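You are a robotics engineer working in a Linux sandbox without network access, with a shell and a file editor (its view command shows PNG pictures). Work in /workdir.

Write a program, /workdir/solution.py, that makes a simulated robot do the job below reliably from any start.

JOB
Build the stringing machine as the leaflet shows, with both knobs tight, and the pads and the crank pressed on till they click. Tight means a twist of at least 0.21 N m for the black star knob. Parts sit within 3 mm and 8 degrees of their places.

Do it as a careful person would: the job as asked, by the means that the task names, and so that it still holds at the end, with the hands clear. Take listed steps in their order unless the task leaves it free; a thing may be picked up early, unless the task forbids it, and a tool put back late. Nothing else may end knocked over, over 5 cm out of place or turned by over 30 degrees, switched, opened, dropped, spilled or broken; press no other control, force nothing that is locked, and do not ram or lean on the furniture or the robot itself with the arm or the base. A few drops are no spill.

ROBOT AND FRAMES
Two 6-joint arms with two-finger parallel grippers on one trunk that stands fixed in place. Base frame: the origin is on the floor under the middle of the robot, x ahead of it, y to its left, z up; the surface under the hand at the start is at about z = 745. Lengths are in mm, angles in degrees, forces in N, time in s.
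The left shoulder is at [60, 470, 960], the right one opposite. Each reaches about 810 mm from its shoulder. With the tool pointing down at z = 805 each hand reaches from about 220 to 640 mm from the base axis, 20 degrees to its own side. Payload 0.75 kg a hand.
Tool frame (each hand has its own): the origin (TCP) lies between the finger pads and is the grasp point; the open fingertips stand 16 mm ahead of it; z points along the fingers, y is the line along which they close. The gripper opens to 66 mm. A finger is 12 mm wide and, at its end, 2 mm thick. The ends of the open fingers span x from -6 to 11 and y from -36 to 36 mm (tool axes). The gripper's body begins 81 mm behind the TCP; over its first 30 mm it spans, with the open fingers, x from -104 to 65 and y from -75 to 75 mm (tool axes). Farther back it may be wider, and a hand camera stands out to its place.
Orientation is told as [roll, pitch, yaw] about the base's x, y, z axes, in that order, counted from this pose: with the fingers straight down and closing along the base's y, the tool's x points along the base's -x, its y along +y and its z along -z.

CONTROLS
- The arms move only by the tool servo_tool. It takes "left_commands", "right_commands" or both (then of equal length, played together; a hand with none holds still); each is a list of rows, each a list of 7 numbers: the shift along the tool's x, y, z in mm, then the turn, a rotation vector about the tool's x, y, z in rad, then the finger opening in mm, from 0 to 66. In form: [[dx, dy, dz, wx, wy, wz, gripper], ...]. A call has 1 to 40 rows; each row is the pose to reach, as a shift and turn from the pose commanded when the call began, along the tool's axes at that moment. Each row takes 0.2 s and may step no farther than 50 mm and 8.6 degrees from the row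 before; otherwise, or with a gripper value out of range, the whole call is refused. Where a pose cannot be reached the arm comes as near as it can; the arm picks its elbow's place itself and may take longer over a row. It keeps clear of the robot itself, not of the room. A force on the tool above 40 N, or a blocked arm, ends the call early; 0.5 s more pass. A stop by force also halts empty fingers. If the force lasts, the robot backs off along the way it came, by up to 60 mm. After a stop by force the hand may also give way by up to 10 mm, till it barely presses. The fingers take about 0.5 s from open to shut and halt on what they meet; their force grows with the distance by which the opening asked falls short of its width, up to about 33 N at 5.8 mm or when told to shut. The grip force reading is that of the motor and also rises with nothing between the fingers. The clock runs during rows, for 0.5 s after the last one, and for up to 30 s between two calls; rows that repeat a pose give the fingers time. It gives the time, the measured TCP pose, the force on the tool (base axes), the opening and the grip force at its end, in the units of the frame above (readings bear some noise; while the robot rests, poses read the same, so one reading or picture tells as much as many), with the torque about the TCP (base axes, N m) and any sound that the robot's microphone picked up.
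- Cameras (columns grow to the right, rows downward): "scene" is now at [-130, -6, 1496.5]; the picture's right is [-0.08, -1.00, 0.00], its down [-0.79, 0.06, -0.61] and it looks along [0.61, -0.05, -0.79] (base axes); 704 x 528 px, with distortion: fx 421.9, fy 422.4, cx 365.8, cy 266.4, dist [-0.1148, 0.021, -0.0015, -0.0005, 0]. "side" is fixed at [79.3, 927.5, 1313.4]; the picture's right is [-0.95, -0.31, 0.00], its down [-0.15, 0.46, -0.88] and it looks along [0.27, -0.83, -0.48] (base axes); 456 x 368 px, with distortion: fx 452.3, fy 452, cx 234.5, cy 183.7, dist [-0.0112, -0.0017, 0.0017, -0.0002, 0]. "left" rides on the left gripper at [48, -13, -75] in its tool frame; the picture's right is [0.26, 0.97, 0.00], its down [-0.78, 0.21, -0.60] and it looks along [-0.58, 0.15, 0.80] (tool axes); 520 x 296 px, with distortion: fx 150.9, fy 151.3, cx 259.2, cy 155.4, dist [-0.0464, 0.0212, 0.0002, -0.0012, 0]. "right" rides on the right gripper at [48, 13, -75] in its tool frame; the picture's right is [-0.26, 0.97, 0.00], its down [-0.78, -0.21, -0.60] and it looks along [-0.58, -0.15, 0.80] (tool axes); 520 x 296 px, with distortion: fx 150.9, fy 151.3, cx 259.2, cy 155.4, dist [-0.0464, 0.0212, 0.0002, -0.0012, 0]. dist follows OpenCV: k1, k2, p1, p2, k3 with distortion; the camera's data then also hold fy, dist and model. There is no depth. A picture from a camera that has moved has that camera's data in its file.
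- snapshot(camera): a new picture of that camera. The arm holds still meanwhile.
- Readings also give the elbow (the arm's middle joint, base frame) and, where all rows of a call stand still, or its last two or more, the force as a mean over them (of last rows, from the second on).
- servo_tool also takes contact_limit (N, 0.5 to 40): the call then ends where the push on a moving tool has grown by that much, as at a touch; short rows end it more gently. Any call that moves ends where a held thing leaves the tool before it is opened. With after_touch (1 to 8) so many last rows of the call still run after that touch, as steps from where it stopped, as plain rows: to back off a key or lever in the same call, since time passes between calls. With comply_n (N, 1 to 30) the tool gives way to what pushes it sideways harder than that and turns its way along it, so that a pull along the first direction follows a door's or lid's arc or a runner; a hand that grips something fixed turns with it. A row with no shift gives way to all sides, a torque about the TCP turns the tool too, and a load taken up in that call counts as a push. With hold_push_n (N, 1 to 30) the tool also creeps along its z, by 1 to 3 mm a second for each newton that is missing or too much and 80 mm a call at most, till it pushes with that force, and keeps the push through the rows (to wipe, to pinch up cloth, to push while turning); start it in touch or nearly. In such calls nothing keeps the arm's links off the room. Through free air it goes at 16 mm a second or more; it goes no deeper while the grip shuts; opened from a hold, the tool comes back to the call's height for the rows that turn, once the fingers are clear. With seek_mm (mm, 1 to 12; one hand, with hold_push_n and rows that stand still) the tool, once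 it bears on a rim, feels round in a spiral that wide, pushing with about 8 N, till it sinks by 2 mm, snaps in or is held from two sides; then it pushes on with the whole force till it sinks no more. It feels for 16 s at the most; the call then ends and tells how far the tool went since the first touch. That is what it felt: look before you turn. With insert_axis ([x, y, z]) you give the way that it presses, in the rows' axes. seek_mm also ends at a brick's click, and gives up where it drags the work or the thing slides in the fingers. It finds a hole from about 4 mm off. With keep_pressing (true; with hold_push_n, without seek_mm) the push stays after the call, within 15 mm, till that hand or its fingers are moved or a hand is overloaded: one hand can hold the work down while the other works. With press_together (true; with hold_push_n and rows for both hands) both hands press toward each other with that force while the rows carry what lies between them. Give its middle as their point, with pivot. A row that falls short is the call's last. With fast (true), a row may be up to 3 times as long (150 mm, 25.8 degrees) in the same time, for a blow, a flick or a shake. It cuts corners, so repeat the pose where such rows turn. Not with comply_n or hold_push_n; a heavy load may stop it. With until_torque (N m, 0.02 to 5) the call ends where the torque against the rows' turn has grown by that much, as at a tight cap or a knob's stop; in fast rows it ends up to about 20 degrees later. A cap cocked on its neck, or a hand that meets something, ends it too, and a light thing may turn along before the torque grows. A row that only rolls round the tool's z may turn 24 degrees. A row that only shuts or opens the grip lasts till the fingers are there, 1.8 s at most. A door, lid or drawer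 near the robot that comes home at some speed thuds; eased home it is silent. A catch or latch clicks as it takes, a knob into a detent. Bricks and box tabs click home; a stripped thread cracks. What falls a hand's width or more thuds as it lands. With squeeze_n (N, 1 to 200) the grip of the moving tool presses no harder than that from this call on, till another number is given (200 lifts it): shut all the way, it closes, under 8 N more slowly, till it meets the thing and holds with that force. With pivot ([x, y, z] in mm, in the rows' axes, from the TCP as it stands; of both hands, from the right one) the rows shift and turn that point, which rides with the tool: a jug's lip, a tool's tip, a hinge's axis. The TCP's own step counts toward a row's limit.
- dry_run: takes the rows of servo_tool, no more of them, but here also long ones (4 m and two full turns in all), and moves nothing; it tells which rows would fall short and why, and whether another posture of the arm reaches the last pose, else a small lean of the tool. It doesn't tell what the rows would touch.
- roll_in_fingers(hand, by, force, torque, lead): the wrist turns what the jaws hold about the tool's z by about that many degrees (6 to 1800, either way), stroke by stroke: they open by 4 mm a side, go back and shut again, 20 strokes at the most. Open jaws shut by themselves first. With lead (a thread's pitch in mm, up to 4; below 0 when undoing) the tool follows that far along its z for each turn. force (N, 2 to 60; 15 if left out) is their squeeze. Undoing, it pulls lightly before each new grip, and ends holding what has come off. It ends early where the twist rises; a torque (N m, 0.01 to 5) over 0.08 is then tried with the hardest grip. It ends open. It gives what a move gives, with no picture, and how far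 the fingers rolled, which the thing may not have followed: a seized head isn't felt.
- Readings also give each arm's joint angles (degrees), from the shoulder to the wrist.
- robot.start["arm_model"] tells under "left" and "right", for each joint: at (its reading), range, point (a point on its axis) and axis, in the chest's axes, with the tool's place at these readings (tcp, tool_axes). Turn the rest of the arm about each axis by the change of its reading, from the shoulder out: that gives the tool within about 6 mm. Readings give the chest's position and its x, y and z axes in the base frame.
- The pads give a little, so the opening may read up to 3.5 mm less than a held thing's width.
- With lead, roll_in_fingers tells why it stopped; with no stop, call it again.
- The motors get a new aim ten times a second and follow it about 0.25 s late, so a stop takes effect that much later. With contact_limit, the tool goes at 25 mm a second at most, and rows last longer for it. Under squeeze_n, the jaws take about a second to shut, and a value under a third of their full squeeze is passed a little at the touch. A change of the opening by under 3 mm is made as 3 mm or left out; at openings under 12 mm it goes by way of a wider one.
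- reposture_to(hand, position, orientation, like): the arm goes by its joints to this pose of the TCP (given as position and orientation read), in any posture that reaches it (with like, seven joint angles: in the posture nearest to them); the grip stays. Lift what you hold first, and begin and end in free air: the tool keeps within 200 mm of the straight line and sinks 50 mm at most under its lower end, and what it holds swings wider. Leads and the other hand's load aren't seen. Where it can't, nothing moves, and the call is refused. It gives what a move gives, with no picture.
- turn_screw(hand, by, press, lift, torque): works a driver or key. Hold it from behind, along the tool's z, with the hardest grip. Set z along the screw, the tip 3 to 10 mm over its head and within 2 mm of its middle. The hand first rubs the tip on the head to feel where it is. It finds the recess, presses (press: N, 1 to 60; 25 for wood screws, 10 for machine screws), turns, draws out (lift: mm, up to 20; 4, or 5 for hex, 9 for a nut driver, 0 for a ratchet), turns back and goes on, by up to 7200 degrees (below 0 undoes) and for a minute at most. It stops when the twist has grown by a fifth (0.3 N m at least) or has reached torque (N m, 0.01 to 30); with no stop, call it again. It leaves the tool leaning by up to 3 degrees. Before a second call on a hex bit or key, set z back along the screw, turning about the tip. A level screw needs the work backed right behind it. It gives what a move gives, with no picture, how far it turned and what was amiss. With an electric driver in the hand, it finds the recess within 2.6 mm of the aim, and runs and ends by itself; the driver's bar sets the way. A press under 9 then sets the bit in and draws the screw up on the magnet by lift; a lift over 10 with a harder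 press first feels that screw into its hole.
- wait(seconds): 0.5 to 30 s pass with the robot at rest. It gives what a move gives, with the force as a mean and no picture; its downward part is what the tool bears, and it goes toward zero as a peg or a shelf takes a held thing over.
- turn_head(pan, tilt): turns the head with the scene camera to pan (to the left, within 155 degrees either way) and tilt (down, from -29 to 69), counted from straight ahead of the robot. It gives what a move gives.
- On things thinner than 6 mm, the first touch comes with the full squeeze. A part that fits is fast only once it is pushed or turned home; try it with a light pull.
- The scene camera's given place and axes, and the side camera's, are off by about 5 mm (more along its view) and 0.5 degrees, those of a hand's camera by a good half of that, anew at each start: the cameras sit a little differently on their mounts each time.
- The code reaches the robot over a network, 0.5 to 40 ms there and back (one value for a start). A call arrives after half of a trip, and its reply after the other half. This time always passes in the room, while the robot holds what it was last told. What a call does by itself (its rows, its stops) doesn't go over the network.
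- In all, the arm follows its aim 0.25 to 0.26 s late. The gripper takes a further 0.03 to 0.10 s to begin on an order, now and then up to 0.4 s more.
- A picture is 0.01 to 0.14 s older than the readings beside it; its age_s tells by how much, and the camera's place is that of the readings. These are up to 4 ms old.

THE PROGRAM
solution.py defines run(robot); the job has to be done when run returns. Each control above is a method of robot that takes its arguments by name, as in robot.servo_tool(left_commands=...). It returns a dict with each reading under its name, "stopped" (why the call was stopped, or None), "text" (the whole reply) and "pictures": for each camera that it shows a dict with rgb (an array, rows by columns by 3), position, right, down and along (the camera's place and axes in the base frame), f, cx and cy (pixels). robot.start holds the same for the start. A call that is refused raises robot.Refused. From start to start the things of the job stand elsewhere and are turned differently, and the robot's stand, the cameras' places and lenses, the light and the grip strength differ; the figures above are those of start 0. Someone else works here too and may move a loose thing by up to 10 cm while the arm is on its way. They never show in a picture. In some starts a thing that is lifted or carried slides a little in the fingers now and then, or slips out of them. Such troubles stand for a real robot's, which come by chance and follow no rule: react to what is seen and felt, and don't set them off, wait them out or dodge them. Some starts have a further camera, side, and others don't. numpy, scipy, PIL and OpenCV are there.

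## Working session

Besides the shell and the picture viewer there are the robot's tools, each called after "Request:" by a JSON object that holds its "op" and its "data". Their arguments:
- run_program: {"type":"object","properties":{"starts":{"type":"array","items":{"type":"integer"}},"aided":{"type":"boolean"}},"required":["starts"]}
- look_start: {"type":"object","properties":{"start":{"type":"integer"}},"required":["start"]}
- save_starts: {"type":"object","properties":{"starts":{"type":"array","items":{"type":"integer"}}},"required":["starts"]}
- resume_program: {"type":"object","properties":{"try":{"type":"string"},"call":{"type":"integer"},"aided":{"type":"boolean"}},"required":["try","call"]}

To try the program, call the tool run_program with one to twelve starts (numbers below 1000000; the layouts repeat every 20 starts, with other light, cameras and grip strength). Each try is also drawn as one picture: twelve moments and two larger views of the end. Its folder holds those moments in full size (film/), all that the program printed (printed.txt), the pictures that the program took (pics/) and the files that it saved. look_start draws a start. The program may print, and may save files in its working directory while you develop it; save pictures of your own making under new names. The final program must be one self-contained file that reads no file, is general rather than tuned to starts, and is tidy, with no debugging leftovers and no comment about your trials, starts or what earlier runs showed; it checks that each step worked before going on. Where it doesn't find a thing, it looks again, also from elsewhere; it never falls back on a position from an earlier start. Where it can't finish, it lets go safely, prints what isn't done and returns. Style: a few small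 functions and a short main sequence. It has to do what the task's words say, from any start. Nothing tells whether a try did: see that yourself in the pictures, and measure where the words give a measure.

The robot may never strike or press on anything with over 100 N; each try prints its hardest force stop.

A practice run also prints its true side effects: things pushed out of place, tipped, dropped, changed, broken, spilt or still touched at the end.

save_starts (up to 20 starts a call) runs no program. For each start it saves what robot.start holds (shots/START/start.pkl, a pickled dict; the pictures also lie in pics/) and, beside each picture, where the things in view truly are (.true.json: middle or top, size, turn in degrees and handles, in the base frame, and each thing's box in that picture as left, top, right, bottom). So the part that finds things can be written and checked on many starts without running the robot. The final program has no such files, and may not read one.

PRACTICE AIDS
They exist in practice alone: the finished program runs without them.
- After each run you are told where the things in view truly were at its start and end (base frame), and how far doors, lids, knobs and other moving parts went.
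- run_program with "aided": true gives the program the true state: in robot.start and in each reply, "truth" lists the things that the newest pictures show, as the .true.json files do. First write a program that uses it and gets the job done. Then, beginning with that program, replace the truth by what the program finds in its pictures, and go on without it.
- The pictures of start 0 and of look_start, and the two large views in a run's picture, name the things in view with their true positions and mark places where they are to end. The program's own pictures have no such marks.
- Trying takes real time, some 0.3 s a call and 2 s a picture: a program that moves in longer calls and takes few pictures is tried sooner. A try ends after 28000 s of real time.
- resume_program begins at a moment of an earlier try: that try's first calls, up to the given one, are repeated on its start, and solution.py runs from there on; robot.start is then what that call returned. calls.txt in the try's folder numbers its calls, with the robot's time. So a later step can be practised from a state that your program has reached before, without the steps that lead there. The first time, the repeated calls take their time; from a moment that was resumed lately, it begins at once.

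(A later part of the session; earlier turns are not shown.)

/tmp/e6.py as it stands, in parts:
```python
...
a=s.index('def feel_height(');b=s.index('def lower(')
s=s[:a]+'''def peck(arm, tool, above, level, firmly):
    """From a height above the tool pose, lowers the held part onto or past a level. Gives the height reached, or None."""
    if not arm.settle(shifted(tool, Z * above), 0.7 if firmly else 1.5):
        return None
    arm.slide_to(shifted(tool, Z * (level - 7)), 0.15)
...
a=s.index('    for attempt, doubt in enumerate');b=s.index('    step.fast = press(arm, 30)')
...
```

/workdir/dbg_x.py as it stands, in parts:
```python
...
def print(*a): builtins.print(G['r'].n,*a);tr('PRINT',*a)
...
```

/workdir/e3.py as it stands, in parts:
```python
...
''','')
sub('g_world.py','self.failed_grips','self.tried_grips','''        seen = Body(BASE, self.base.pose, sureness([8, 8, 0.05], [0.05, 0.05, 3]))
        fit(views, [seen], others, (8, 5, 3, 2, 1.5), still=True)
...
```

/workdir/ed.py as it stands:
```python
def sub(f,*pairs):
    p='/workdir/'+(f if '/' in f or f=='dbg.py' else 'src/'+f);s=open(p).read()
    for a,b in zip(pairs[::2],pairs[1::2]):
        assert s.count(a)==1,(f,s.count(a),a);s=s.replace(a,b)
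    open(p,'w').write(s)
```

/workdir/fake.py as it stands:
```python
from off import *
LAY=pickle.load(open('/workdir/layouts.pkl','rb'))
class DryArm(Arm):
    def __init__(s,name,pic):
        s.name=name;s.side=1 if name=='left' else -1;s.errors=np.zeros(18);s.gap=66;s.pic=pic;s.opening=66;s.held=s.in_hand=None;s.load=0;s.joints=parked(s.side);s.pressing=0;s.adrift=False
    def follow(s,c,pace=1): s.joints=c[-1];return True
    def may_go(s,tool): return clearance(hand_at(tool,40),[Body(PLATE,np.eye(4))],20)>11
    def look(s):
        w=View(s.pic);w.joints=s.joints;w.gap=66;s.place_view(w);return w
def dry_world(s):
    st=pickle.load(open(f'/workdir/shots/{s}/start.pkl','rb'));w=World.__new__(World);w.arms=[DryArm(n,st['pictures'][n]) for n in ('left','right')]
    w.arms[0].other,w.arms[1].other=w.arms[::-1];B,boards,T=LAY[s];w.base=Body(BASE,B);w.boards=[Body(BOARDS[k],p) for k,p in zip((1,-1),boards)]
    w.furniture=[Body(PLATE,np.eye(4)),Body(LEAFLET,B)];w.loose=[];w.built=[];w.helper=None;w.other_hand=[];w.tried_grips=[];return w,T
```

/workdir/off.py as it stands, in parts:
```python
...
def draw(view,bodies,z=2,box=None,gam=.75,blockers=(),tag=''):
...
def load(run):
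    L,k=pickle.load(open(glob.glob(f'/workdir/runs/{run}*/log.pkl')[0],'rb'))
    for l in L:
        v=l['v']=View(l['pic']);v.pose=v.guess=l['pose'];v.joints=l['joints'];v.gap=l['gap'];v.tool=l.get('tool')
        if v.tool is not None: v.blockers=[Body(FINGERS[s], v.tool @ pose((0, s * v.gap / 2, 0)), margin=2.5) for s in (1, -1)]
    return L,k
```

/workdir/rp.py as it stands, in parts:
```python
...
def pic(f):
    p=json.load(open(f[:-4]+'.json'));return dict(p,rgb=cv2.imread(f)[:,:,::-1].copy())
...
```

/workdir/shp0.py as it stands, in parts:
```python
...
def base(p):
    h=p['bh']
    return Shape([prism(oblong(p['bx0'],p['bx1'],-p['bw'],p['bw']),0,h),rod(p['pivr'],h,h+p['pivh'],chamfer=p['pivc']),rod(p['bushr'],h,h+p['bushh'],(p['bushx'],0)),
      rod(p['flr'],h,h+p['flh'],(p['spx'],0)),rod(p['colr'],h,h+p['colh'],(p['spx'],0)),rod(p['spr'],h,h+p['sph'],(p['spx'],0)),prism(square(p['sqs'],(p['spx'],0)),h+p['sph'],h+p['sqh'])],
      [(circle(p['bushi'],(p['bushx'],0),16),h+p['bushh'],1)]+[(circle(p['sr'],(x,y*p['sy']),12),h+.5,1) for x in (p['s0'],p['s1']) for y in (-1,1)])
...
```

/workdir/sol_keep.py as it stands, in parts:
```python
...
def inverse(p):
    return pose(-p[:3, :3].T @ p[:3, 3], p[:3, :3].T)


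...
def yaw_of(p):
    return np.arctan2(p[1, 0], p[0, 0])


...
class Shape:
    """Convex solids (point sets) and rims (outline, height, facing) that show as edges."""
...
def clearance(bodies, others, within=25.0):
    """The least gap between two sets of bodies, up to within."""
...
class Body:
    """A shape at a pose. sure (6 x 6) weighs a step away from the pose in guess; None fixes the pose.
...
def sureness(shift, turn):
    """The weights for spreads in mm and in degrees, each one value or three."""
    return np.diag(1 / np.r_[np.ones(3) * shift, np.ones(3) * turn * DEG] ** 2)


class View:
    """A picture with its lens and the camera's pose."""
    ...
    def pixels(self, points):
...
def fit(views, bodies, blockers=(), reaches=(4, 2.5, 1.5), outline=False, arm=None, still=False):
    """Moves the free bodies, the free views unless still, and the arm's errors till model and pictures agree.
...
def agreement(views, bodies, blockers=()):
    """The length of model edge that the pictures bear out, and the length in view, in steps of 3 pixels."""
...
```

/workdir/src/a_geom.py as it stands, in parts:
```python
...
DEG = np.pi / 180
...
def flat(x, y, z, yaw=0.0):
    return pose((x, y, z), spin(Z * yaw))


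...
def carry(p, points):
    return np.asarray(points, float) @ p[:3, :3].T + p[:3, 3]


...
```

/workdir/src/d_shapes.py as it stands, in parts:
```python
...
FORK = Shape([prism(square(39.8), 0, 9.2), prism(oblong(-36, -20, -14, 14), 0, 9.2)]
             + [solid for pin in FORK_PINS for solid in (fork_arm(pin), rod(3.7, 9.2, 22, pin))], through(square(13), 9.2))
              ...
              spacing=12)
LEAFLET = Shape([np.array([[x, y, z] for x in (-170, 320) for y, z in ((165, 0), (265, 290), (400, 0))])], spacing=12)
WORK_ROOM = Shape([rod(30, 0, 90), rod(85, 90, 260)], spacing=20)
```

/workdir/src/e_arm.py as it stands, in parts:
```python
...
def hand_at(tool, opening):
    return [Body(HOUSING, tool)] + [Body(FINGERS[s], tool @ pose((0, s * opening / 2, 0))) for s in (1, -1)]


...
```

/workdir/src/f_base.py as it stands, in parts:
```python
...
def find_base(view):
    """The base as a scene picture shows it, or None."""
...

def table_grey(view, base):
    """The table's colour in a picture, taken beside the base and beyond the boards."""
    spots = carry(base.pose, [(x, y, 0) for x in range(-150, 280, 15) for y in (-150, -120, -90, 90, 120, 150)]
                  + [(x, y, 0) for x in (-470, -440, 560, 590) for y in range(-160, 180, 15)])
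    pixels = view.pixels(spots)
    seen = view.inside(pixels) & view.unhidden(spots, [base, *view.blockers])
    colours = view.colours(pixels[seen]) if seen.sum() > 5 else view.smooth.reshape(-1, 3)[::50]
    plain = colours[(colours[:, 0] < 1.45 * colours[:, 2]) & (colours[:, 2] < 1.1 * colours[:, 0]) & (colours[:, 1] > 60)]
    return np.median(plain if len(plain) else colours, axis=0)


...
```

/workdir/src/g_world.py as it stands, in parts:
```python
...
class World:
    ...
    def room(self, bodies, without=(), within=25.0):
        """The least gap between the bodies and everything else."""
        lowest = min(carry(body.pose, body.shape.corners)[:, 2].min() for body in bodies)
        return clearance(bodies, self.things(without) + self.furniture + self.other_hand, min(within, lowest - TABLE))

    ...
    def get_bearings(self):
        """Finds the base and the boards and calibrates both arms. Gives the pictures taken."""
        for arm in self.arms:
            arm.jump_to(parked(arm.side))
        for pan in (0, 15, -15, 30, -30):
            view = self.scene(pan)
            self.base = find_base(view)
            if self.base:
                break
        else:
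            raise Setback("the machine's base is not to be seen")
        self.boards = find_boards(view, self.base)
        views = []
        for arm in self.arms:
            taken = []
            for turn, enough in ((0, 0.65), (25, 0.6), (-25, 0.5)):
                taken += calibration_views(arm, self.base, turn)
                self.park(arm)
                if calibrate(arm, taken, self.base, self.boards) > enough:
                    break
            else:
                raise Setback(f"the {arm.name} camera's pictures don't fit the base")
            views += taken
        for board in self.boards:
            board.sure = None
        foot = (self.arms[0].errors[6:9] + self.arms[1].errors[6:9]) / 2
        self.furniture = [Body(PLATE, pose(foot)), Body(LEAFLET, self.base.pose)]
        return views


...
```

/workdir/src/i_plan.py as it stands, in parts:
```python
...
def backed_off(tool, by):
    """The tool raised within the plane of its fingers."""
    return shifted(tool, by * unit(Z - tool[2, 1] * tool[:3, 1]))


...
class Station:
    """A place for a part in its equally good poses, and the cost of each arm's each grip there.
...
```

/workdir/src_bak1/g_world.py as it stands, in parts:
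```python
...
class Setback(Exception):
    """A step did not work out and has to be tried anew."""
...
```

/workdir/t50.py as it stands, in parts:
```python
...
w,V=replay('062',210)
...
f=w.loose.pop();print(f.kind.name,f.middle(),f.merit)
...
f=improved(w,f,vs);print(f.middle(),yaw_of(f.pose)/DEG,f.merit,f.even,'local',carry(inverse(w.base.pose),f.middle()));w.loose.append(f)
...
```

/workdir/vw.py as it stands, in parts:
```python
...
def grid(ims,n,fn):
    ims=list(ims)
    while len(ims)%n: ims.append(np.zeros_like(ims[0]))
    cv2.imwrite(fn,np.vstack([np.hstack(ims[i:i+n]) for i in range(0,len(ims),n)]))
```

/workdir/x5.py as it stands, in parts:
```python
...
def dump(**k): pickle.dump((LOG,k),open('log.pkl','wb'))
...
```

```bash
cd /workdir && cat t44.py; cat dbg.py; cat runs/062_start214/printed.txt | uniq -c;  cat runs/062_start215/printed.txt | uniq -c
```

```text
import glob,re,collections,numpy as np
rows=[]
for f in sorted(glob.glob('runs/0[45]*/trace.txt')):
    run=f.split('/')[1]
    if int(run[:3])<44 or run[:3]=='057': continue
    kind=None;cur=[]
    for l in open(f):
        m=re.search(r'===== (\w+)',l)
        if m: kind=m.group(1);cur=[]
        if ' take ' in l: cur=[]
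        m=re.search(r'  peck (.*) lean (\d+) .* lv \S+ (\S+)$',l)
        if m:
            mv=re.search(r'moved \[.*?\]/(\d+)',l)
            cur.append((int(m.group(2)),m.group(3),int(mv.group(1)) if mv else 0))
        if (' lower ' in l or 'PRINT' in l) and cur:
            rows.append((kind,cur[0][0],len(cur),' lower ' in l,max(c[2] for c in cur),run));cur=[]
by=collections.defaultdict(list)
for k,le,n,ok,mv,run in rows: by[k,le>36].append((n,ok,mv,run))
for k in sorted(by):
    v=by[k];c=collections.Counter(n for n,*_ in v)
    print(k,len(v),'mean %.2f'%np.mean([n for n,*_ in v]),sorted(c.items()),'swung',sum(mv>4 for _,_,mv,_ in v),[ (r,n) for n,ok,mv,r in v if n>6])

# ======== development harness (not part of the final program)
import pickle,time,builtins,traceback,resource
np.set_printoptions(precision=1,suppress=True,linewidth=200)
RESUME=None
TR=open('trace.txt','w');VIEWS=[];D=[1,1,1,57.3,57.3,57.3];G={}
NAMES={'white bearing ring':'ring','turntable bar':'bar','yellow lock pin':'pin','black tower':'tower','support fork':'fork','toothed wheel':'wheel','green string drum':'drum','black star knob':'knob','red side pad':'pad','winding crank':'crank'}
class Spy:
    def __init__(s,r): s.r=r;s.start=r.start;s.Refused=r.Refused;s.n=RESUME[1] if RESUME else 0;s.t=0;s.truth=[];s.np=0
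    def __getattr__(s,n):
        f=getattr(s.r,n)
        def g(**k):
            s.n+=1
            try: rep=f(**k)
            except s.Refused as e: s.n-=1;tr('REFUSED',n,e);raise
            s.t=rep.get('t',s.t);s.truth=rep.get('truth',s.truth) if n=='snapshot' else s.truth
            ex=[l.replace('the commanded pose is now the measured one','').replace('tool went since the first touch','').replace('it sank and bears again, or is held from two sides','sank').replace('stopped in row','stop')[:130] for l in rep['text'].split('\n') if not l.startswith(('t:','left','right','chest','head','stops so far'))]
            if ex and n!='snapshot': tr('   >',*ex)
            return rep
        return g
def tr(*a): builtins.print('%d/%.0f'%(G['r'].n,G['r'].t),*a,file=TR,flush=True)
def print(*a): builtins.print(G['r'].n,*a);tr('PRINT',*a)
def lean(t): return int(np.degrees(np.arccos(np.clip(-t[2,2],-1,1))))
def truth(name,near):
    w=G['w'];off=w.furniture[0].pose[:3,3]*[1,1,0];ts=[t for t in G['r'].truth if NAMES.get(t['name'])==name]
    if not ts: return ''
    t=min(ts,key=lambda t:np.linalg.norm(t['centre']+off-near));return 'T%s y%.0f t%.0f'%(t['centre']+off-near,t['yaw'],t['tilt'])
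def wrap(owner,name,after):
    f=globals()[name] if owner is None else getattr(owner,name)
    def g(*a,**k):
        pre=after.pre(*a) if hasattr(after,'pre') else None
        r=f(*a,**k);after(r,*a,**({'pre':pre} if hasattr(after,'pre') else {}));return r
    globals().__setitem__(name,g) if owner is None else setattr(owner,name,g)
def barturn(w): b=G['steps'][1].part;return wrapped(yaw_of(inverse(w.base.pose)@b.pose),np.pi)/DEG if b else 0
def F(a): return 'F%s'%np.array(a.reading('contact_force'))
def snapshot_world(w): return dict(loose=[(p.kind.name,p.pose,p.merit,p.even,p.inspected) for p in w.loose],built=[(p.kind.name,p.pose) for p in w.built],held=[(a.held.kind.name,a.in_hand) if a.held else None for a in w.arms])
class Lite:
    def __init__(s,v): s.v=v
    def freeze(s):
        if s.v is not None: v=s.v;s.d=dict(pose=v.pose,tool=v.tool,gap=v.gap,joints=v.joints,told=v.told);s.v=None
def _look(v,a):
    VIEWS.append((G['r'].n,a.name,Lite(v),snapshot_world(G['w'])))
    if G['w'].furniture:
        for e in VIEWS[:-4]: e[2].freeze()
wrap(Arm,'look',_look)
CALLS=[]
def _play(r,a,*x):
    for b in (a,a.other): CALLS.append((G['r'].n,b.side,b is a,b.adrift,b.load,b.aim,b.joints,np.r_[b.reading('contact_force'),b.reading('ft_torque')],b.reading('joint angles')))
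wrap(Arm,'play',_play)
wrap(None,'merit',lambda r,*a:(G.__setitem__('m',r),G.setdefault('ms',[]).append(r)))
wrap(None,'take',lambda r,w,a,s,i:tr('take',s.part.kind.name,a.name,r,'merit %.2f lean %d open %d gap %.1f'%(G['m'],lean(s.tools[i[1:]]),s.openings[i],a.gap),s.part.middle()))
wrap(None,'inspect',lambda r,w,p:tr('inspect',p.kind.name,'%.2f'%p.merit,p.even,p.middle(),p.pose[:3,2],truth(p.kind.name,p.middle())))
def _sight(r,w,a,pre): at=r@a.tool()@a.in_hand;g=gap_between(at,r@a.tool()@a.as_taken)*D;G['sight']='moved %s/%.0f %s bar %.1f'%(g[:3],np.linalg.norm(g[3:]),truth(a.held.kind.name,carry(at,a.held.shape.middle)),yaw_of(inverse(w.base.pose)@w.built[1].pose)/DEG if 0 else barturn(w));VIEWS[-1][3].update(snapshot_world(w))
_sight.pre=lambda *a:0
wrap(None,'sight',_sight)
def _peck(r,a,t,ab,lv,f): tr('  peck' if f else '  feel',G.pop('sight',''),'lean',lean(t),'set',G.pop('set',''),'end',gap_between(a.tool(),t)[:2],'lv %.0f'%lv,r if r is None else '%.1f'%(r-lv))
wrap(None,'peck',_peck)
wrap(Arm,'settle',lambda r,a,t,w=0:G.update(set=gap_between(a.tool(),t)[:2]))
wrap(Arm,'settle',lambda r,a,t,w=0:r or tr('  settle failed',gap_between(a.tool(),t)*D))
wrap(None,'lower',lambda r,a,t,s:tr(' lower',r,gap_between(a.tool(),t)*D,F(a)))
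wrap(None,'press',lambda r,a,l:tr(' press',r,F(a)))
wrap(Arm,'bear_down',lambda r,a,f:tr('  bear',a.name,f,F(a)) if f>5 or a.clicked or a.reading('contact_force')[2]>24 else None)
wrap(None,'put',lambda r,w,a,at:tr('put',G.pop('sight',''),at[:3,3],at[:3,2]))
def _gauge(r,w,s,pre): tr('gauge',s.kind.name,'%.1f'%r,gap_between(inverse(s.seat(w))@s.part.pose,np.eye(4))*D,'m %.2f'%max(G['ms'][pre:]),truth(s.kind.name,s.part.middle()));VIEWS[-1][3].update(snapshot_world(w));VIEWS[-2][3].update(snapshot_world(w))
_gauge.pre=lambda *a:len(G.get('ms',[]))
wrap(None,'gauge',_gauge)
wrap(None,'tighten',lambda r,a,s,h:tr(' tighten',r,'h %.1f'%h,'M %.2f'%a.reading('ft_torque')[2],'gap',a.gap,'angle %.0f'%s.angle(a.tool())))
wrap(None,'plan_strokes',lambda r,*a:tr('strokes',r.span,lean(r.grip)))
wrap(None,'straighten',lambda r,*a:r or tr('straightened'))
def _found(r,w,v,s,f,pre): tr('found',len(v),'views',[(p.kind.name,*p.middle().round().astype(int).tolist(),round(float(p.merit),2)) for p in w.loose if p not in pre],'missing',[k.name for k in w.missing()])
_found.pre=lambda w,*a:list(w.loose)
wrap(None,'find_parts',_found)
def save_state(w,steps):
    d=dict(base=w.base.pose,boards=[b.pose for b in w.boards],fur=[b.pose for b in w.furniture],last=w.last_seen,arms=[{k:getattr(a,k) for k in ('errors','picture_offset','aim','trim','way','opening','adrift')} for a in w.arms],
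           steps=[(s.fast,s.done,(s.part.pose,s.part.guess) if s.part else None) for s in steps],**snapshot_world(w))
    pickle.dump(d,open('state_%d.pkl'%G['r'].n,'wb'))
def load_state(w,steps,fn):
    d=pickle.load(open(fn,'rb'));w.base=Body(BASE,d['base']);w.boards=[Body(BOARDS[s],p) for s,p in zip((1,-1),d['boards'])];w.furniture=[Body(s,p) for s,p in zip((PLATE,LEAFLET),d['fur'])];w.last_seen=d['last']
    for a,e in zip(w.arms,d['arms']): a.__dict__.update(e)
    for n,p,m,e,i in d['loose']: q=Part(KINDS[n],p);q.merit,q.even,q.inspected=m,e,i;w.loose.append(q)
    for s,(f,dn,p) in zip(steps,d['steps']):
        s.fast,s.done=f,dn
        if p: s.hold(w,Part(s.kind,p[0]),inverse(s.at)@p[1]);s.part.pose=p[0]
_persist,_leaflet,_World,_survey,_run=persist,leaflet,World,survey,run
def persist(w,action,*a,**k):
    if action is advance:
        if a[0].done: return True
        save_state(w,G['steps']);tr('=====',a[0].kind.name)
    return _persist(w,action,*a,**k)
def leaflet(): G['steps']=_leaflet();return G['steps']
def World(r): G['w']=_World(r);return G['w']
def survey(w):
    if RESUME: load_state(w,G['steps'],'/workdir/runs/%s/state_%d.pkl'%RESUME)
    else: _survey(w)
def run(robot):
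    r=G['r']=Spy(robot);t0=time.time()
    if RESUME: r.start=dict(r.start,pictures={h:{'position':[0,0,0]} for h in ('left','right')})
    try: _run(r)
    except Exception: tr(traceback.format_exc());raise
    finally:
        w=G['w'];pickle.dump(dict(base=w.base and w.base.pose,boards=[b.pose for b in w.boards],fur=[b.pose for b in w.furniture],calls=CALLS,errors=[a.errors for a in w.arms],views=[v.freeze() or dict(n=n,hand=h,**v.d,**s) for n,h,v,s in VIEWS]),open('views.pkl','wb'))
        builtins.print('calls',r.n,'robot %.0f s'%r.t,'real %.0f s'%(time.time()-t0),'MB',resource.getrusage(resource.RUSAGE_SELF).ru_maxrss//1024)
def _cb(r,w,pre): tr('check_base moved %.1f'%abs(carry(w.base.pose-pre,BASE.corners)).max(),[int(np.degrees(np.arccos(-unit(w.base.pose[:3,3]-e[2].v.pose[:3,3])[2]))) for e in VIEWS[-2:] if e[2].v is not None])
_cb.pre=lambda w:w.base.pose.copy()
wrap(_World,'check_base',_cb)
      1 trying again: the ring doesn't go down
      1 trying again: the right arm was stopped on its way
      9 trying again: the pad doesn't go on
      1 the stringing machine is built
      4 trying again: the pad doesn't go on
      1 the stringing machine is built
```

```bash
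cd /workdir && export OMP_NUM_THREADS=1 OPENBLAS_NUM_THREADS=1; cat >> t50.py <<'EOF'
src=Station(w,f,f.pose,60,True)
for idx in np.argwhere(np.isfinite(src.costs)):
    tool=src.tools[tuple(idx[1:])];op=min(src.grips.widths[idx[2]]+7,66);h,*fi=hand_at(tool,op);fl=[x for up in (3,12,24) for x in hand_at(backed_off(tool,up),op)[1:]]
    print(idx,src.grips.widths[idx[2]],src.grips.costs[idx[2]],round(src.costs[tuple(idx)],1),'wide',round(w.room([h],[f],16),1),'flank',round(w.room(fl,[f],3.8),1),'fing',round(w.room(fi,[f],1),1),'own',round(clearance(fl,[Body(FORK,f.pose)],2),1))
EOF
python t50.py | tail -7
```

```text
[ 0  0 72] 56.0 0.0 10.2 wide -9.7 flank -29.7 fing -30.5 own 2
[ 0  0 73] 56.0 0.7 9.9 wide -9.7 flank -29.4 fing -29.4 own 2
[  0   0 216] 21.5 55.0 9.2 wide -19.5 flank 3.8 fing 1 own 2
[  0   0 265] 21.5 65.0 2.7 wide -7.0 flank 3.8 fing 1 own 2
[  0   0 266] 21.5 65.0 9.0 wide -19.4 flank 3.8 fing 1 own 2
[  0   0 315] 21.5 75.0 2.6 wide -6.8 flank 3.8 fing 1 own 2
[  0   0 316] 21.5 75.0 8.9 wide -19.3 flank 3.8 fing 1 own 2
```

```bash
cd /workdir && cat > t53.py <<'EOF'
from rp import *
ims=[];seen={}
for f in sorted(glob.glob('runs/0[56]*/pics/005_scene.png'))[::-1]:
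    s=int(f.split('start')[1].split('/')[0])
    if s%20 not in seen: seen[s%20]=f
out={}
for s in sorted(seen):
    v=View(pic(seen[s]));b=find_base(v);out[s]=(seen[s],b.pose)
    ims.append(draw(v,[Body(LEAFLET,b.pose)],1,(150,0,550,230),tag=str(s)))
pickle.dump(out,open('sc.pkl','wb'))
grid(ims,4,'v/a.png')
EOF
python t53.py
```

```text
(no output)
```

View /workdir/v/a.png

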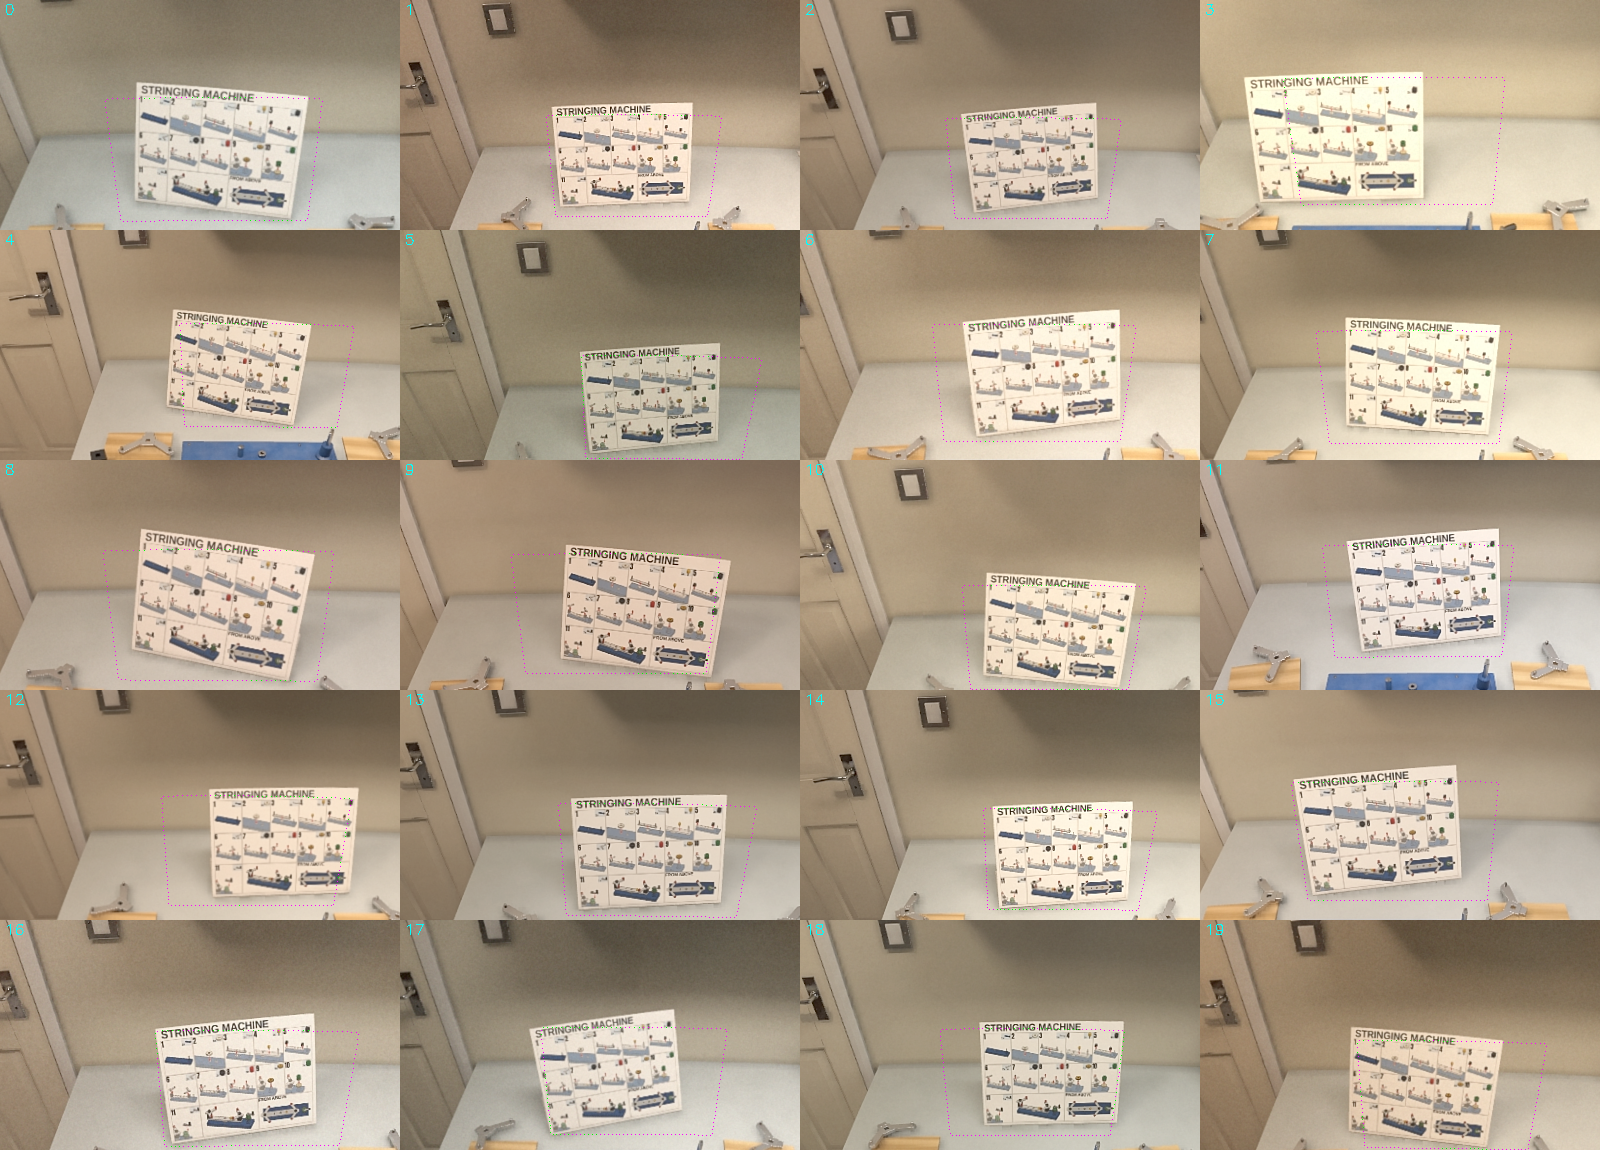

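```bash
cd /workdir && cat > t54.py <<'EOF'
from rp import *
from scipy.optimize import least_squares
S=pickle.load(open('sc.pkl','rb'))
C={0:[(136,82),(308,96),(292,219),(135,202)],1:[(552,107),(692,102),(689,205),(559,208)],2:[(961,114),(1096,102),(1097,196),(973,213)],3:[(1244,77),(1423,72),(1423,199),(1257,199)],
   8:[(141,529),(314,554),(290,681),(132,649)],16:[(155,1029),(313,1013),(316,1123),(171,1143)],17:[(530,1029),(673,1009),(682,1109),(552,1134)],12:[(210,788),(358,787),(349,893),(212,897)]}
for s,c in C.items():
    v=View(pic(S[s][0]));px=np.array(c,float)-[s%4*400,s//4*230]+[150,0];B=S[s][1]
    def res(p):
        x,y,yaw,W,H,a=p;P=np.array([[-W/2,H*np.sin(a),H*np.cos(a)],[W/2,H*np.sin(a),H*np.cos(a)],[W/2,0,0],[-W/2,0,0]])
        return (v.pixels(carry(B@flat(x,y,0,yaw),P))-px).ravel()
    r=least_squares(res,[70,200,0,400,300,.3]);print(s,r.x[:2].round(),(r.x[2]/DEG).round(),r.x[3:5].round(),(r.x[5]/DEG).round(1),abs(r.fun).max().round(1))
EOF
python t54.py; sed -n 1,186p src/a_geom.py | sed -n 60,186p
```

```text
0 [ 69. 203.] -9.0 [425. 306.] 29.9 0.6
1 [ 54. 210.] 3.0 [430. 315.] 32.7 1.1
2 [ 98. 233.] 11.0 [425. 302.] 28.1 0.9
3 [-74. 186.] 0.0 [433. 303.] 31.9 0.7
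8 [ 51. 220.] -15.0 [418. 298.] 30.0 0.8
16 [ 60. 216.] 11.0 [429. 304.] 31.4 0.5
17 [ 38. 224.] 16.0 [426. 304.] 31.1 0.2
12 [172. 210.] 3.0 [424. 307.] 30.3 0.6


def levered(lever):
    """What a step (6 x 6) does at a point that lies a lever away."""
    steps = np.eye(6)
    steps[:3, 3:] = np.cross(np.eye(3), lever).T
    return steps


def yaw_of(p):
    return np.arctan2(p[1, 0], p[0, 0])


def wrapped(angle, period=2 * np.pi):
    return (angle + period / 2) % period - period / 2


# ---------------------------------------------------------------- shapes made of convex solids


def circle(radius, at=(0, 0), sides=32):
    angles = (np.arange(sides) + 0.5) * 2 * np.pi / sides
    return radius * (1 + 3.3 / sides ** 2) * np.c_[np.cos(angles), np.sin(angles)] + at


def oblong(x0, x1, y0, y1):
    return np.array([[x0, y0], [x1, y0], [x1, y1], [x0, y1]], float)


def square(side, at=(0, 0)):
    return oblong(-side / 2, side / 2, -side / 2, side / 2) + at


def level(outline, z):
    return np.c_[outline, np.full(len(outline), float(z))]


def prism(outline, z0, z1):
    return np.r_[level(outline, z0), level(outline, z1)]


def rod(radius, z0, z1, at=(0, 0), chamfer=0.0):
    sides = 32 if radius > 9.5 else 16
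    body = prism(circle(radius, at, sides), z0, z1 - chamfer)
    return np.r_[body, level(circle(radius - chamfer, at, sides), z1)] if chamfer else body


class Shape:
    """Convex solids (point sets) and rims (outline, height, facing) that show as edges."""

    def __init__(self, solids, rims=(), spacing=2.5):
        self.solids, lines = [], []
        for points in solids:
            hull = ConvexHull(points)
            planes = hull.equations[np.unique(hull.equations.round(5) + 0.0, axis=0, return_index=True)[1]]
            middle = (points.min(0) + points.max(0)) / 2
            self.solids.append((planes, middle, np.linalg.norm(points - middle, axis=1).max()))
            for i, (corners, others) in enumerate(zip(hull.simplices, hull.neighbors)):
                for k, j in enumerate(others):
                    n0, n1 = hull.equations[i, :3], hull.equations[j, :3]
                    if i < j and n0 @ n1 < 0.9999:
                        a, b = points[np.delete(corners, k)]
                        lines.append((a, b, n0, n1))
        for outline, z, facing in rims:
            ring = level(outline, z)
            lines += [(a, b, Z * facing, Z * 0) for a, b in zip(ring, np.roll(ring, -1, 0))]
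        samples = []
        for a, b, n0, n1 in lines:
            length = np.linalg.norm(b - a)
            count = int(np.ceil(length / spacing - 0.01)) or 1
            samples += [np.r_[a + (b - a) * (k + 0.5) / count, (b - a) / length, n0, n1, length / count]
                        for k in range(count)]
        samples = np.array(samples)
        self.points, self.tangents, self.n0, self.n1 = np.split(samples[:, :12], 4, axis=1)
        self.lengths = samples[:, 12]
        self.sharp = (self.n0 * self.n1).sum(1) < 0.8
        self.hulls = list(solids)
        self.corners = np.vstack(solids)
        self.middle = (self.corners.min(0) + self.corners.max(0)) / 2
        self.radius = np.linalg.norm(self.corners - self.middle, axis=1).max()

    def facing(self, eye, outline=False):
        """Indices of the edge samples on the outline and, unless only that is asked, those facing the eye."""
        sight = unit(eye - self.points)
        f0, f1 = (sight * self.n0).sum(1), (sight * self.n1).sum(1)
        return np.flatnonzero((self.sharp & (np.maximum(f0, f1) > 0.03) & (not outline)) | (f0 * f1 < 0))

    def hides(self, eye, points, margin=-0.25):
        """Which points lie behind the shape, grown by margin, as seen from the eye."""
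        rays = points - eye
        span = (rays * rays).sum(1)
        hidden = np.zeros(len(points), bool)

        def passing(rows, middle, radius):
            along = np.clip(rays[rows] @ (middle - eye) / span[rows], 0, 1)
            miss = eye + rays[rows] * along[:, None] - middle
            return rows[(miss * miss).sum(1) < (radius + 2 * abs(margin)) ** 2]

        close = passing(np.arange(len(points)), self.middle, self.radius)
        for planes, middle, radius in self.solids if len(close) else ():
            rows = passing(close, middle, radius)
            if len(rows):
                slope = rays[rows] @ planes[:, :3].T
                cut = (margin - planes[:, :3] @ eye - planes[:, 3]) / np.where(slope == 0, 1e-9, slope)
                enter = np.where(slope < 0, cut, 0).max(1)
                leave = np.where(slope >= 0, cut, 1).min(1)
                hidden[rows] |= np.maximum(enter, 0) < np.minimum(leave, 1)
        return hidden

    def distance(self, points, within):
        """How near the nearest of the points comes, if nearer than within; below zero inside."""
        points = points[np.linalg.norm(points - self.middle, axis=1) < self.radius + within]
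        for planes, middle, radius in self.solids if len(points) else ():
            near = points[np.linalg.norm(points - middle, axis=1) < radius + within]
            if len(near):
                within = min(within, (near @ planes[:, :3].T + planes[:, 3]).max(1).min())
        return within


def clearance(bodies, others, within=25.0):
    """The least gap between two sets of bodies, up to within."""
    for a, b in itertools.product(bodies, others):
        between = inverse(b.pose) @ a.pose
        if np.linalg.norm(carry(between, a.shape.middle) - b.shape.middle) < a.shape.radius + b.shape.radius + within:
            within = min(within, b.shape.distance(carry(between, a.shape.points), max(within, 0)))
            within = min(within, a.shape.distance(carry(inverse(between), b.shape.points), max(within, 0)))
    return within
```

```bash
cd /workdir && python - <<'EOF'
import cv2,glob,numpy as np
fs=sorted(glob.glob('shots/*/pics/000_side.png'))[:6]
cv2.imwrite('v/b.png',np.vstack([np.hstack([cv2.imread(f) for f in fs[:3]]),np.hstack([cv2.imread(f) for f in fs[3:6]])]))
print(fs)
EOF
```

```text
['shots/0/pics/000_side.png', 'shots/1/pics/000_side.png', 'shots/10/pics/000_side.png', 'shots/11/pics/000_side.png', 'shots/12/pics/000_side.png', 'shots/13/pics/000_side.png']
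```

View /workdir/v/b.png

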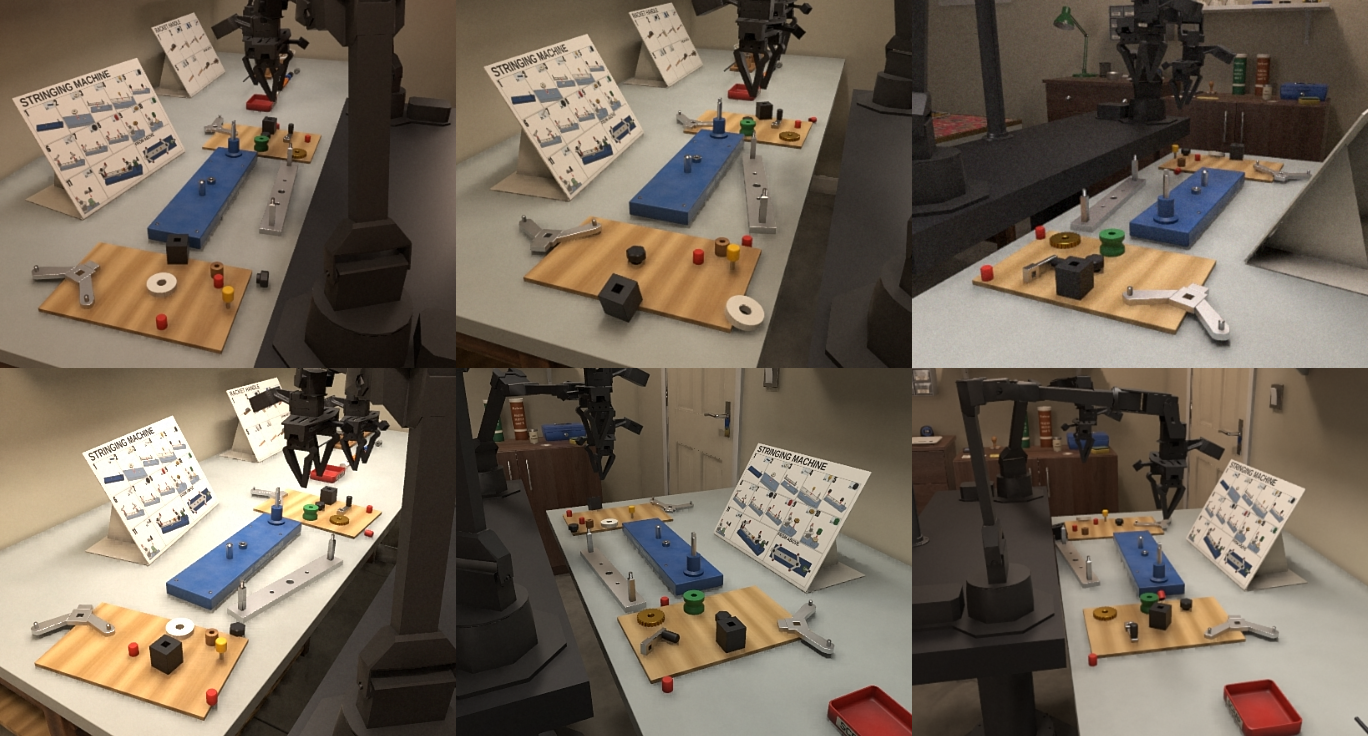

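```bash
cd /workdir && export OMP_NUM_THREADS=1 OPENBLAS_NUM_THREADS=1; python - <<'EOF'
from ed import sub
sub('d_shapes.py','''LEAFLET = Shape([np.array([[x, y, z] for x in (-170, 320) for y, z in ((165, 0), (265, 290), (400, 0))])], spacing=12)
''','''LEAFLET, LEAFLET_ROOM = (Shape([np.array([[x * (212.5 + spare), y, z] for x in (-1, 1) for y, z in
                                          ((-spare, 0), (151 - spare, 262 + spare), (170 + 2 * spare, 0))])], spacing=12) for spare in (0, 12))
''')
sub('f_base.py','''def table_grey(view, base):''','''def find_leaflet(view, base):
    """The room that the leaflet takes behind the base as a scene picture shows it, or None."""
    tries = []
    for x, y, turn in itertools.product(range(-150, 276, 25), (175, 210, 245), range(-16, 17, 8)):
        card = Body(LEAFLET, base.pose @ flat(x, y, 0, turn * DEG), sureness([20, 20, 0.01], [0.001, 0.001, 5]))
        fit([view], [card], reaches=(7, 4, 2), still=True)
        tries.append((np.divide(*agreement([view], [card])), card.pose))
    share, place = max(tries, key=lambda t: t[0])
    return Body(LEAFLET_ROOM, place) if share > 0.3 else None


def table_grey(view, base):''')
EOF
cat > t55.py <<'EOF'
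from rp import *
import collections
fs={}
for f in sorted(glob.glob('runs/0[3456]*/pics/005_scene.png')): fs[int(f.split('start')[1].split('/')[0])]=f
by=collections.defaultdict(list)
for s in sorted(fs):
    if s%2!=int(sys.argv[1]): continue
    v=View(pic(fs[s]));b=find_base(v);t=time.time();L=find_leaflet(v,b);t=time.time()-t
    if L is None: by[s%20].append((s,None));continue
    q=inverse(b.pose)@L.pose;by[s%20].append('%d:(%d %d %d %.2f)'%(s,*q[:2,3],yaw_of(q)/DEG,np.divide(*agreement([v],[Body(LEAFLET,L.pose)]))))
for k in sorted(by): print(k,*by[k])
print(t)
EOF
time (python t55.py 0 > o1.txt & python t55.py 1 > o2.txt; wait); cat o1.txt o2.txt
```

```text
0 40:(66 203 -10 0.81) 60:(65 207 -9 0.96) 80:(64 204 -9 0.74) 100:(66 206 -9 0.93) 120:(68 205 -9 0.74) 200:(66 208 -9 0.85)
2 62:(96 234 10 0.93) 82:(100 226 10 0.71) 122:(95 232 9 0.89) 202:(96 233 10 0.89)
4 44:(-25 219 -12 0.94) 64:(-25 221 -12 0.95) 84:(-22 235 -12 0.64) 104:(-20 236 -12 0.68) 124:(-25 219 -12 0.95) 144:(-25 222 -11 0.64) 164:(-26 216 -12 0.85) 204:(-26 221 -12 0.94) 224:(-27 221 -12 0.79)
6 46:(129 221 10 0.85) 66:(128 224 9 0.71) 86:(130 217 10 0.74) 106:(132 213 9 0.56) 126:(133 217 9 0.58) 146:(128 217 9 0.69) 206:(128 220 10 0.84)
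8 48:(46 229 -16 0.63) 68:(46 227 -15 0.87) 88:(45 220 -15 0.54) 108:(48 224 -14 0.65) 128:(48 224 -14 0.61) 208:(45 221 -15 0.55)
10 50:(73 186 -7 0.59) 70:(77 192 -7 0.53) 90:(77 193 -7 0.62) 110:(80 195 -7 0.80) 130:(80 195 -7 0.64) 210:(86 212 -7 0.67)
12 52:(171 212 3 0.88) 72:(173 208 3 0.69) 92:(174 204 2 0.58) 112:(170 212 3 0.86) 132:(171 211 3 0.89) 212:(171 215 2 0.77)
14 54:(82 190 5 0.82) 74:(81 190 5 0.70) 94:(84 192 5 0.80) 114:(82 191 5 0.84) 134:(86 188 5 0.76) 214:(76 186 4 0.66)
16 56:(60 212 11 0.88) 76:(58 215 10 0.65) 96:(57 215 10 0.65) 116:(62 211 11 0.66) 136:(55 215 10 0.79) 216:(59 212 10 0.89) 236:(58 216 10 0.71)
18 58:(149 212 4 0.55) 78:(150 231 2 0.66) 98:(145 214 3 0.67) 118:(143 210 3 0.46) 138:(145 225 2 0.71) 158:(143 215 3 0.69) 218:(142 217 2 0.79)
1.7798576354980469
1 61:(54 203 3 0.57) 81:(64 215 5 0.67) 101:(54 208 3 0.59) 121:(58 218 3 0.76) 141:(57 218 3 0.83) 201:(62 236 4 0.67) 221:(56 221 3 0.89) 241:(60 238 3 0.65)
3 43:(-68 184 1 0.78) 63:(-66 174 1 0.48) 83:(-68 197 1 0.64) 103:(-67 180 1 0.90) 123:(-66 181 3 0.62) 203:(-68 184 1 0.82)
5 45:(51 219 8 0.90) 65:(51 219 8 0.84) 85:(49 219 8 0.87) 105:(50 220 8 0.79) 125:(50 218 8 0.86) 205:(51 219 8 0.86)
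7 47:(79 221 -5 0.91) 67:(86 225 -4 0.85) 87:(82 223 -5 0.93) 107:(82 219 -4 0.61) 127:(82 222 -5 0.90) 207:(83 221 -4 0.86) 227:(81 223 -5 0.93)
9 49:(119 179 -10 0.59) 69:(124 192 -10 0.69) 89:(124 195 -10 0.93) 109:(125 193 -10 0.90) 129:(126 195 -10 0.90) 209:(122 188 -10 0.53)
11 51:(122 217 10 0.69) 71:(120 233 10 0.60) 91:(120 217 10 0.72) 111:(107 208 8 0.59) 131:(117 219 10 0.94) 151:(119 217 10 0.83) 211:(114 238 10 0.70)
13 53:(75 205 5 0.69) 73:(84 197 5 0.56) 93:(75 209 4 0.84) 113:(76 207 4 0.92) 133:(76 209 4 0.66) 213:(74 207 4 0.90)
15 55:(53 239 10 0.63) 75:(49 222 10 0.84) 95:(52 240 10 0.63) 115:(49 222 9 0.95) 135:(48 226 9 0.94) 215:(48 223 9 0.94)
17 57:(38 217 16 0.83) 77:(37 220 16 0.81) 97:(40 216 16 0.65) 117:(37 220 16 0.86) 137:(38 217 16 0.86) 197:(44 214 16 0.52) 217:(32 222 15 0.69)
19 59:(-14 198 -8 0.60) 79:(-13 201 -8 0.92) 99:(-12 193 -7 0.68) 119:(-13 209 -9 0.55) 219:(-16 194 -8 0.62)
1.72660493850708
real	2m1.057s
user	3m57.857s
sys	0m0.259s
```

```bash
cd /workdir && export OMP_NUM_THREADS=1 OPENBLAS_NUM_THREADS=1; python - <<'EOF'
from ed import sub
sub('f_base.py','''    tries = []
    for x, y, turn in itertools.product(range(-150, 276, 25), (175, 210, 245), range(-16, 17, 8)):
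        card = Body(LEAFLET, base.pose @ flat(x, y, 0, turn * DEG), sureness([20, 20, 0.01], [0.001, 0.001, 5]))
        fit([view], [card], reaches=(7, 4, 2), still=True)
        tries.append((np.divide(*agreement([view], [card])), card.pose))
    share, place = max(tries, key=lambda t: t[0])
''','''    place = base.pose
    for steps, reaches in (((range(-150, 276, 25), (175, 210, 245), range(-16, 17, 8)), (7, 4, 2)),
                           (((-8, 0, 8), range(-32, 33, 4), (0,)), (2.5, 1.5))):
        tries = []
        for x, y, turn in itertools.product(*steps):
            card = Body(LEAFLET, place @ flat(x, y, 0, turn * DEG), sureness([20, 20, 0.01], [0.001, 0.001, 5]))
            fit([view], [card], reaches=reaches, still=True)
            tries.append((np.divide(*agreement([view], [card])), card.pose))
        share, place = max(tries, key=lambda t: t[0])
''')
sub('g_world.py','''        """Finds the base and the boards and calibrates both arms. Gives the pictures taken."""''','''        """Finds the base, the leaflet and the boards and calibrates both arms. Gives the pictures taken."""''',
'''            self.base = find_base(view)
            if self.base:
                break
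        else:
            raise Setback("the machine's base is not to be seen")
''','''            self.base = find_base(view)
            card = self.base and find_leaflet(view, self.base)
            if card:
                break
        else:
            raise Setback("the machine's base or its leaflet is not to be seen")
''','Body(LEAFLET, self.base.pose)]','card]')
EOF
grep -n "scene(\|self.base\b" src/g_world.py | head; time (python t55.py 0 > o1.txt & python t55.py 1 > o2.txt; wait); cat o1.txt o2.txt
```

```text
11:        self.base, self.boards, self.furniture, self.loose, self.built = None, [], [], [], []
16:        return [b for b in (self.base, *self.boards, *self.loose, *self.built) if b not in without]
30:        for body in (*self.boards, self.base, *(part for part in self.built if part.shape is BAR)):
141:        views, tries, others, machine = [], [], self.loose + self.built, [self.base, *self.built]
145:                views.append(self.look_at(arm, carry(self.base.pose, (50 - 130 * arm.side, 0, DECK + 10)), 230, wanted=-Z))
147:            trial = Body(BASE, self.base.pose @ flat(x, y, 0, turn * DEG), sureness([8, 8, 0.05], [0.05, 0.05, 3]))
150:        step = max(tries, key=lambda t: t[0])[1] @ inverse(self.base.pose)
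153:        if after > max(0.4, 1.15 * before) and abs(carry(moved[0].pose - self.base.pose, BASE.corners)).max() > 2.5:
161:            open_spots = spots[(spots[:, 1] - self.base.pose[1, 3] + 40) * arm.side > 0]
173:    def scene(self, pan=0):
0 40:(66 203 -10 0.81) 60:(65 207 -9 0.96) 80:(64 204 -9 0.74) 100:(66 206 -9 0.93) 120:(67 205 -9 0.76) 200:(66 208 -9 0.85)
2 62:(96 234 10 0.93) 82:(100 226 10 0.72) 122:(95 232 10 0.90) 202:(96 233 10 0.89)
4 44:(-25 219 -12 0.94) 64:(-25 221 -12 0.95) 84:(-22 235 -12 0.64) 104:(-21 236 -12 0.68) 124:(-25 219 -12 0.95) 144:(-27 213 -12 0.66) 164:(-26 216 -12 0.84) 204:(-26 221 -12 0.94) 224:(-27 220 -12 0.79)
6 46:(129 221 10 0.85) 66:(128 224 9 0.71) 86:(130 217 10 0.74) 106:(133 203 9 0.61) 126:(133 217 9 0.58) 146:(128 217 9 0.69) 206:(128 220 10 0.84)
8 48:(46 229 -16 0.63) 68:(46 227 -15 0.88) 88:(43 212 -15 0.57) 108:(48 224 -14 0.65) 128:(48 224 -14 0.62) 208:(43 214 -15 0.57)
10 50:(73 186 -7 0.59) 70:(74 185 -8 0.53) 90:(77 193 -7 0.62) 110:(80 195 -7 0.80) 130:(80 195 -7 0.64) 210:(86 212 -7 0.67)
12 52:(171 212 3 0.88) 72:(173 208 3 0.69) 92:(174 205 2 0.59) 112:(170 212 3 0.86) 132:(171 211 3 0.89) 212:(171 215 2 0.77)
14 54:(83 190 5 0.82) 74:(81 190 5 0.70) 94:(84 192 5 0.80) 114:(82 191 5 0.84) 134:(86 188 5 0.76) 214:(76 186 4 0.67)
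16 56:(60 212 11 0.88) 76:(57 215 10 0.65) 96:(57 214 10 0.65) 116:(62 211 10 0.66) 136:(55 215 10 0.79) 216:(59 212 10 0.89) 236:(58 215 10 0.72)
18 58:(149 208 2 0.62) 78:(150 231 2 0.66) 98:(146 214 2 0.67) 118:(139 202 3 0.52) 138:(145 225 2 0.71) 158:(145 215 2 0.69) 218:(143 217 2 0.79)
1.9295721054077148
1 61:(54 203 3 0.57) 81:(64 215 5 0.67) 101:(63 209 3 0.61) 121:(58 218 3 0.77) 141:(57 218 3 0.83) 201:(62 237 4 0.67) 221:(56 221 3 0.89) 241:(61 238 3 0.65)
3 43:(-68 184 2 0.78) 63:(-66 162 1 0.53) 83:(-68 197 1 0.64) 103:(-67 180 1 0.90) 123:(-66 180 3 0.63) 203:(-68 184 1 0.82)
5 45:(51 219 8 0.90) 65:(51 219 8 0.84) 85:(49 219 8 0.87) 105:(50 219 8 0.79) 125:(50 218 8 0.86) 205:(51 219 8 0.85)
7 47:(79 221 -5 0.91) 67:(86 225 -4 0.85) 87:(82 223 -5 0.93) 107:(82 220 -5 0.61) 127:(82 222 -5 0.91) 207:(83 221 -4 0.86) 227:(82 223 -5 0.93)
9 49:(119 179 -10 0.59) 69:(124 192 -10 0.68) 89:(124 195 -10 0.93) 109:(126 193 -10 0.90) 129:(126 195 -10 0.90) 209:(122 188 -10 0.53)
11 51:(124 214 10 0.67) 71:(115 212 9 0.60) 91:(120 217 10 0.72) 111:(118 208 9 0.62) 131:(118 219 10 0.94) 151:(119 217 10 0.83) 211:(114 238 10 0.70)
13 53:(76 205 4 0.70) 73:(76 196 5 0.56) 93:(75 209 4 0.83) 113:(76 208 4 0.92) 133:(76 209 4 0.67) 213:(74 207 4 0.90)
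15 55:(53 240 10 0.63) 75:(49 222 10 0.84) 95:(53 241 10 0.63) 115:(49 222 9 0.95) 135:(48 226 9 0.94) 215:(48 223 9 0.94)
17 57:(37 217 16 0.83) 77:(37 220 16 0.81) 97:(40 215 15 0.65) 117:(37 220 16 0.86) 137:(38 217 16 0.86) 197:(46 206 16 0.55) 217:(32 223 15 0.69)
19 59:(-14 198 -8 0.61) 79:(-13 201 -8 0.92) 99:(-12 193 -7 0.68) 119:(-15 196 -8 0.63) 219:(-16 194 -8 0.63)
1.9900445938110352
real	2m17.779s
user	4m30.776s
sys	0m0.326s
```

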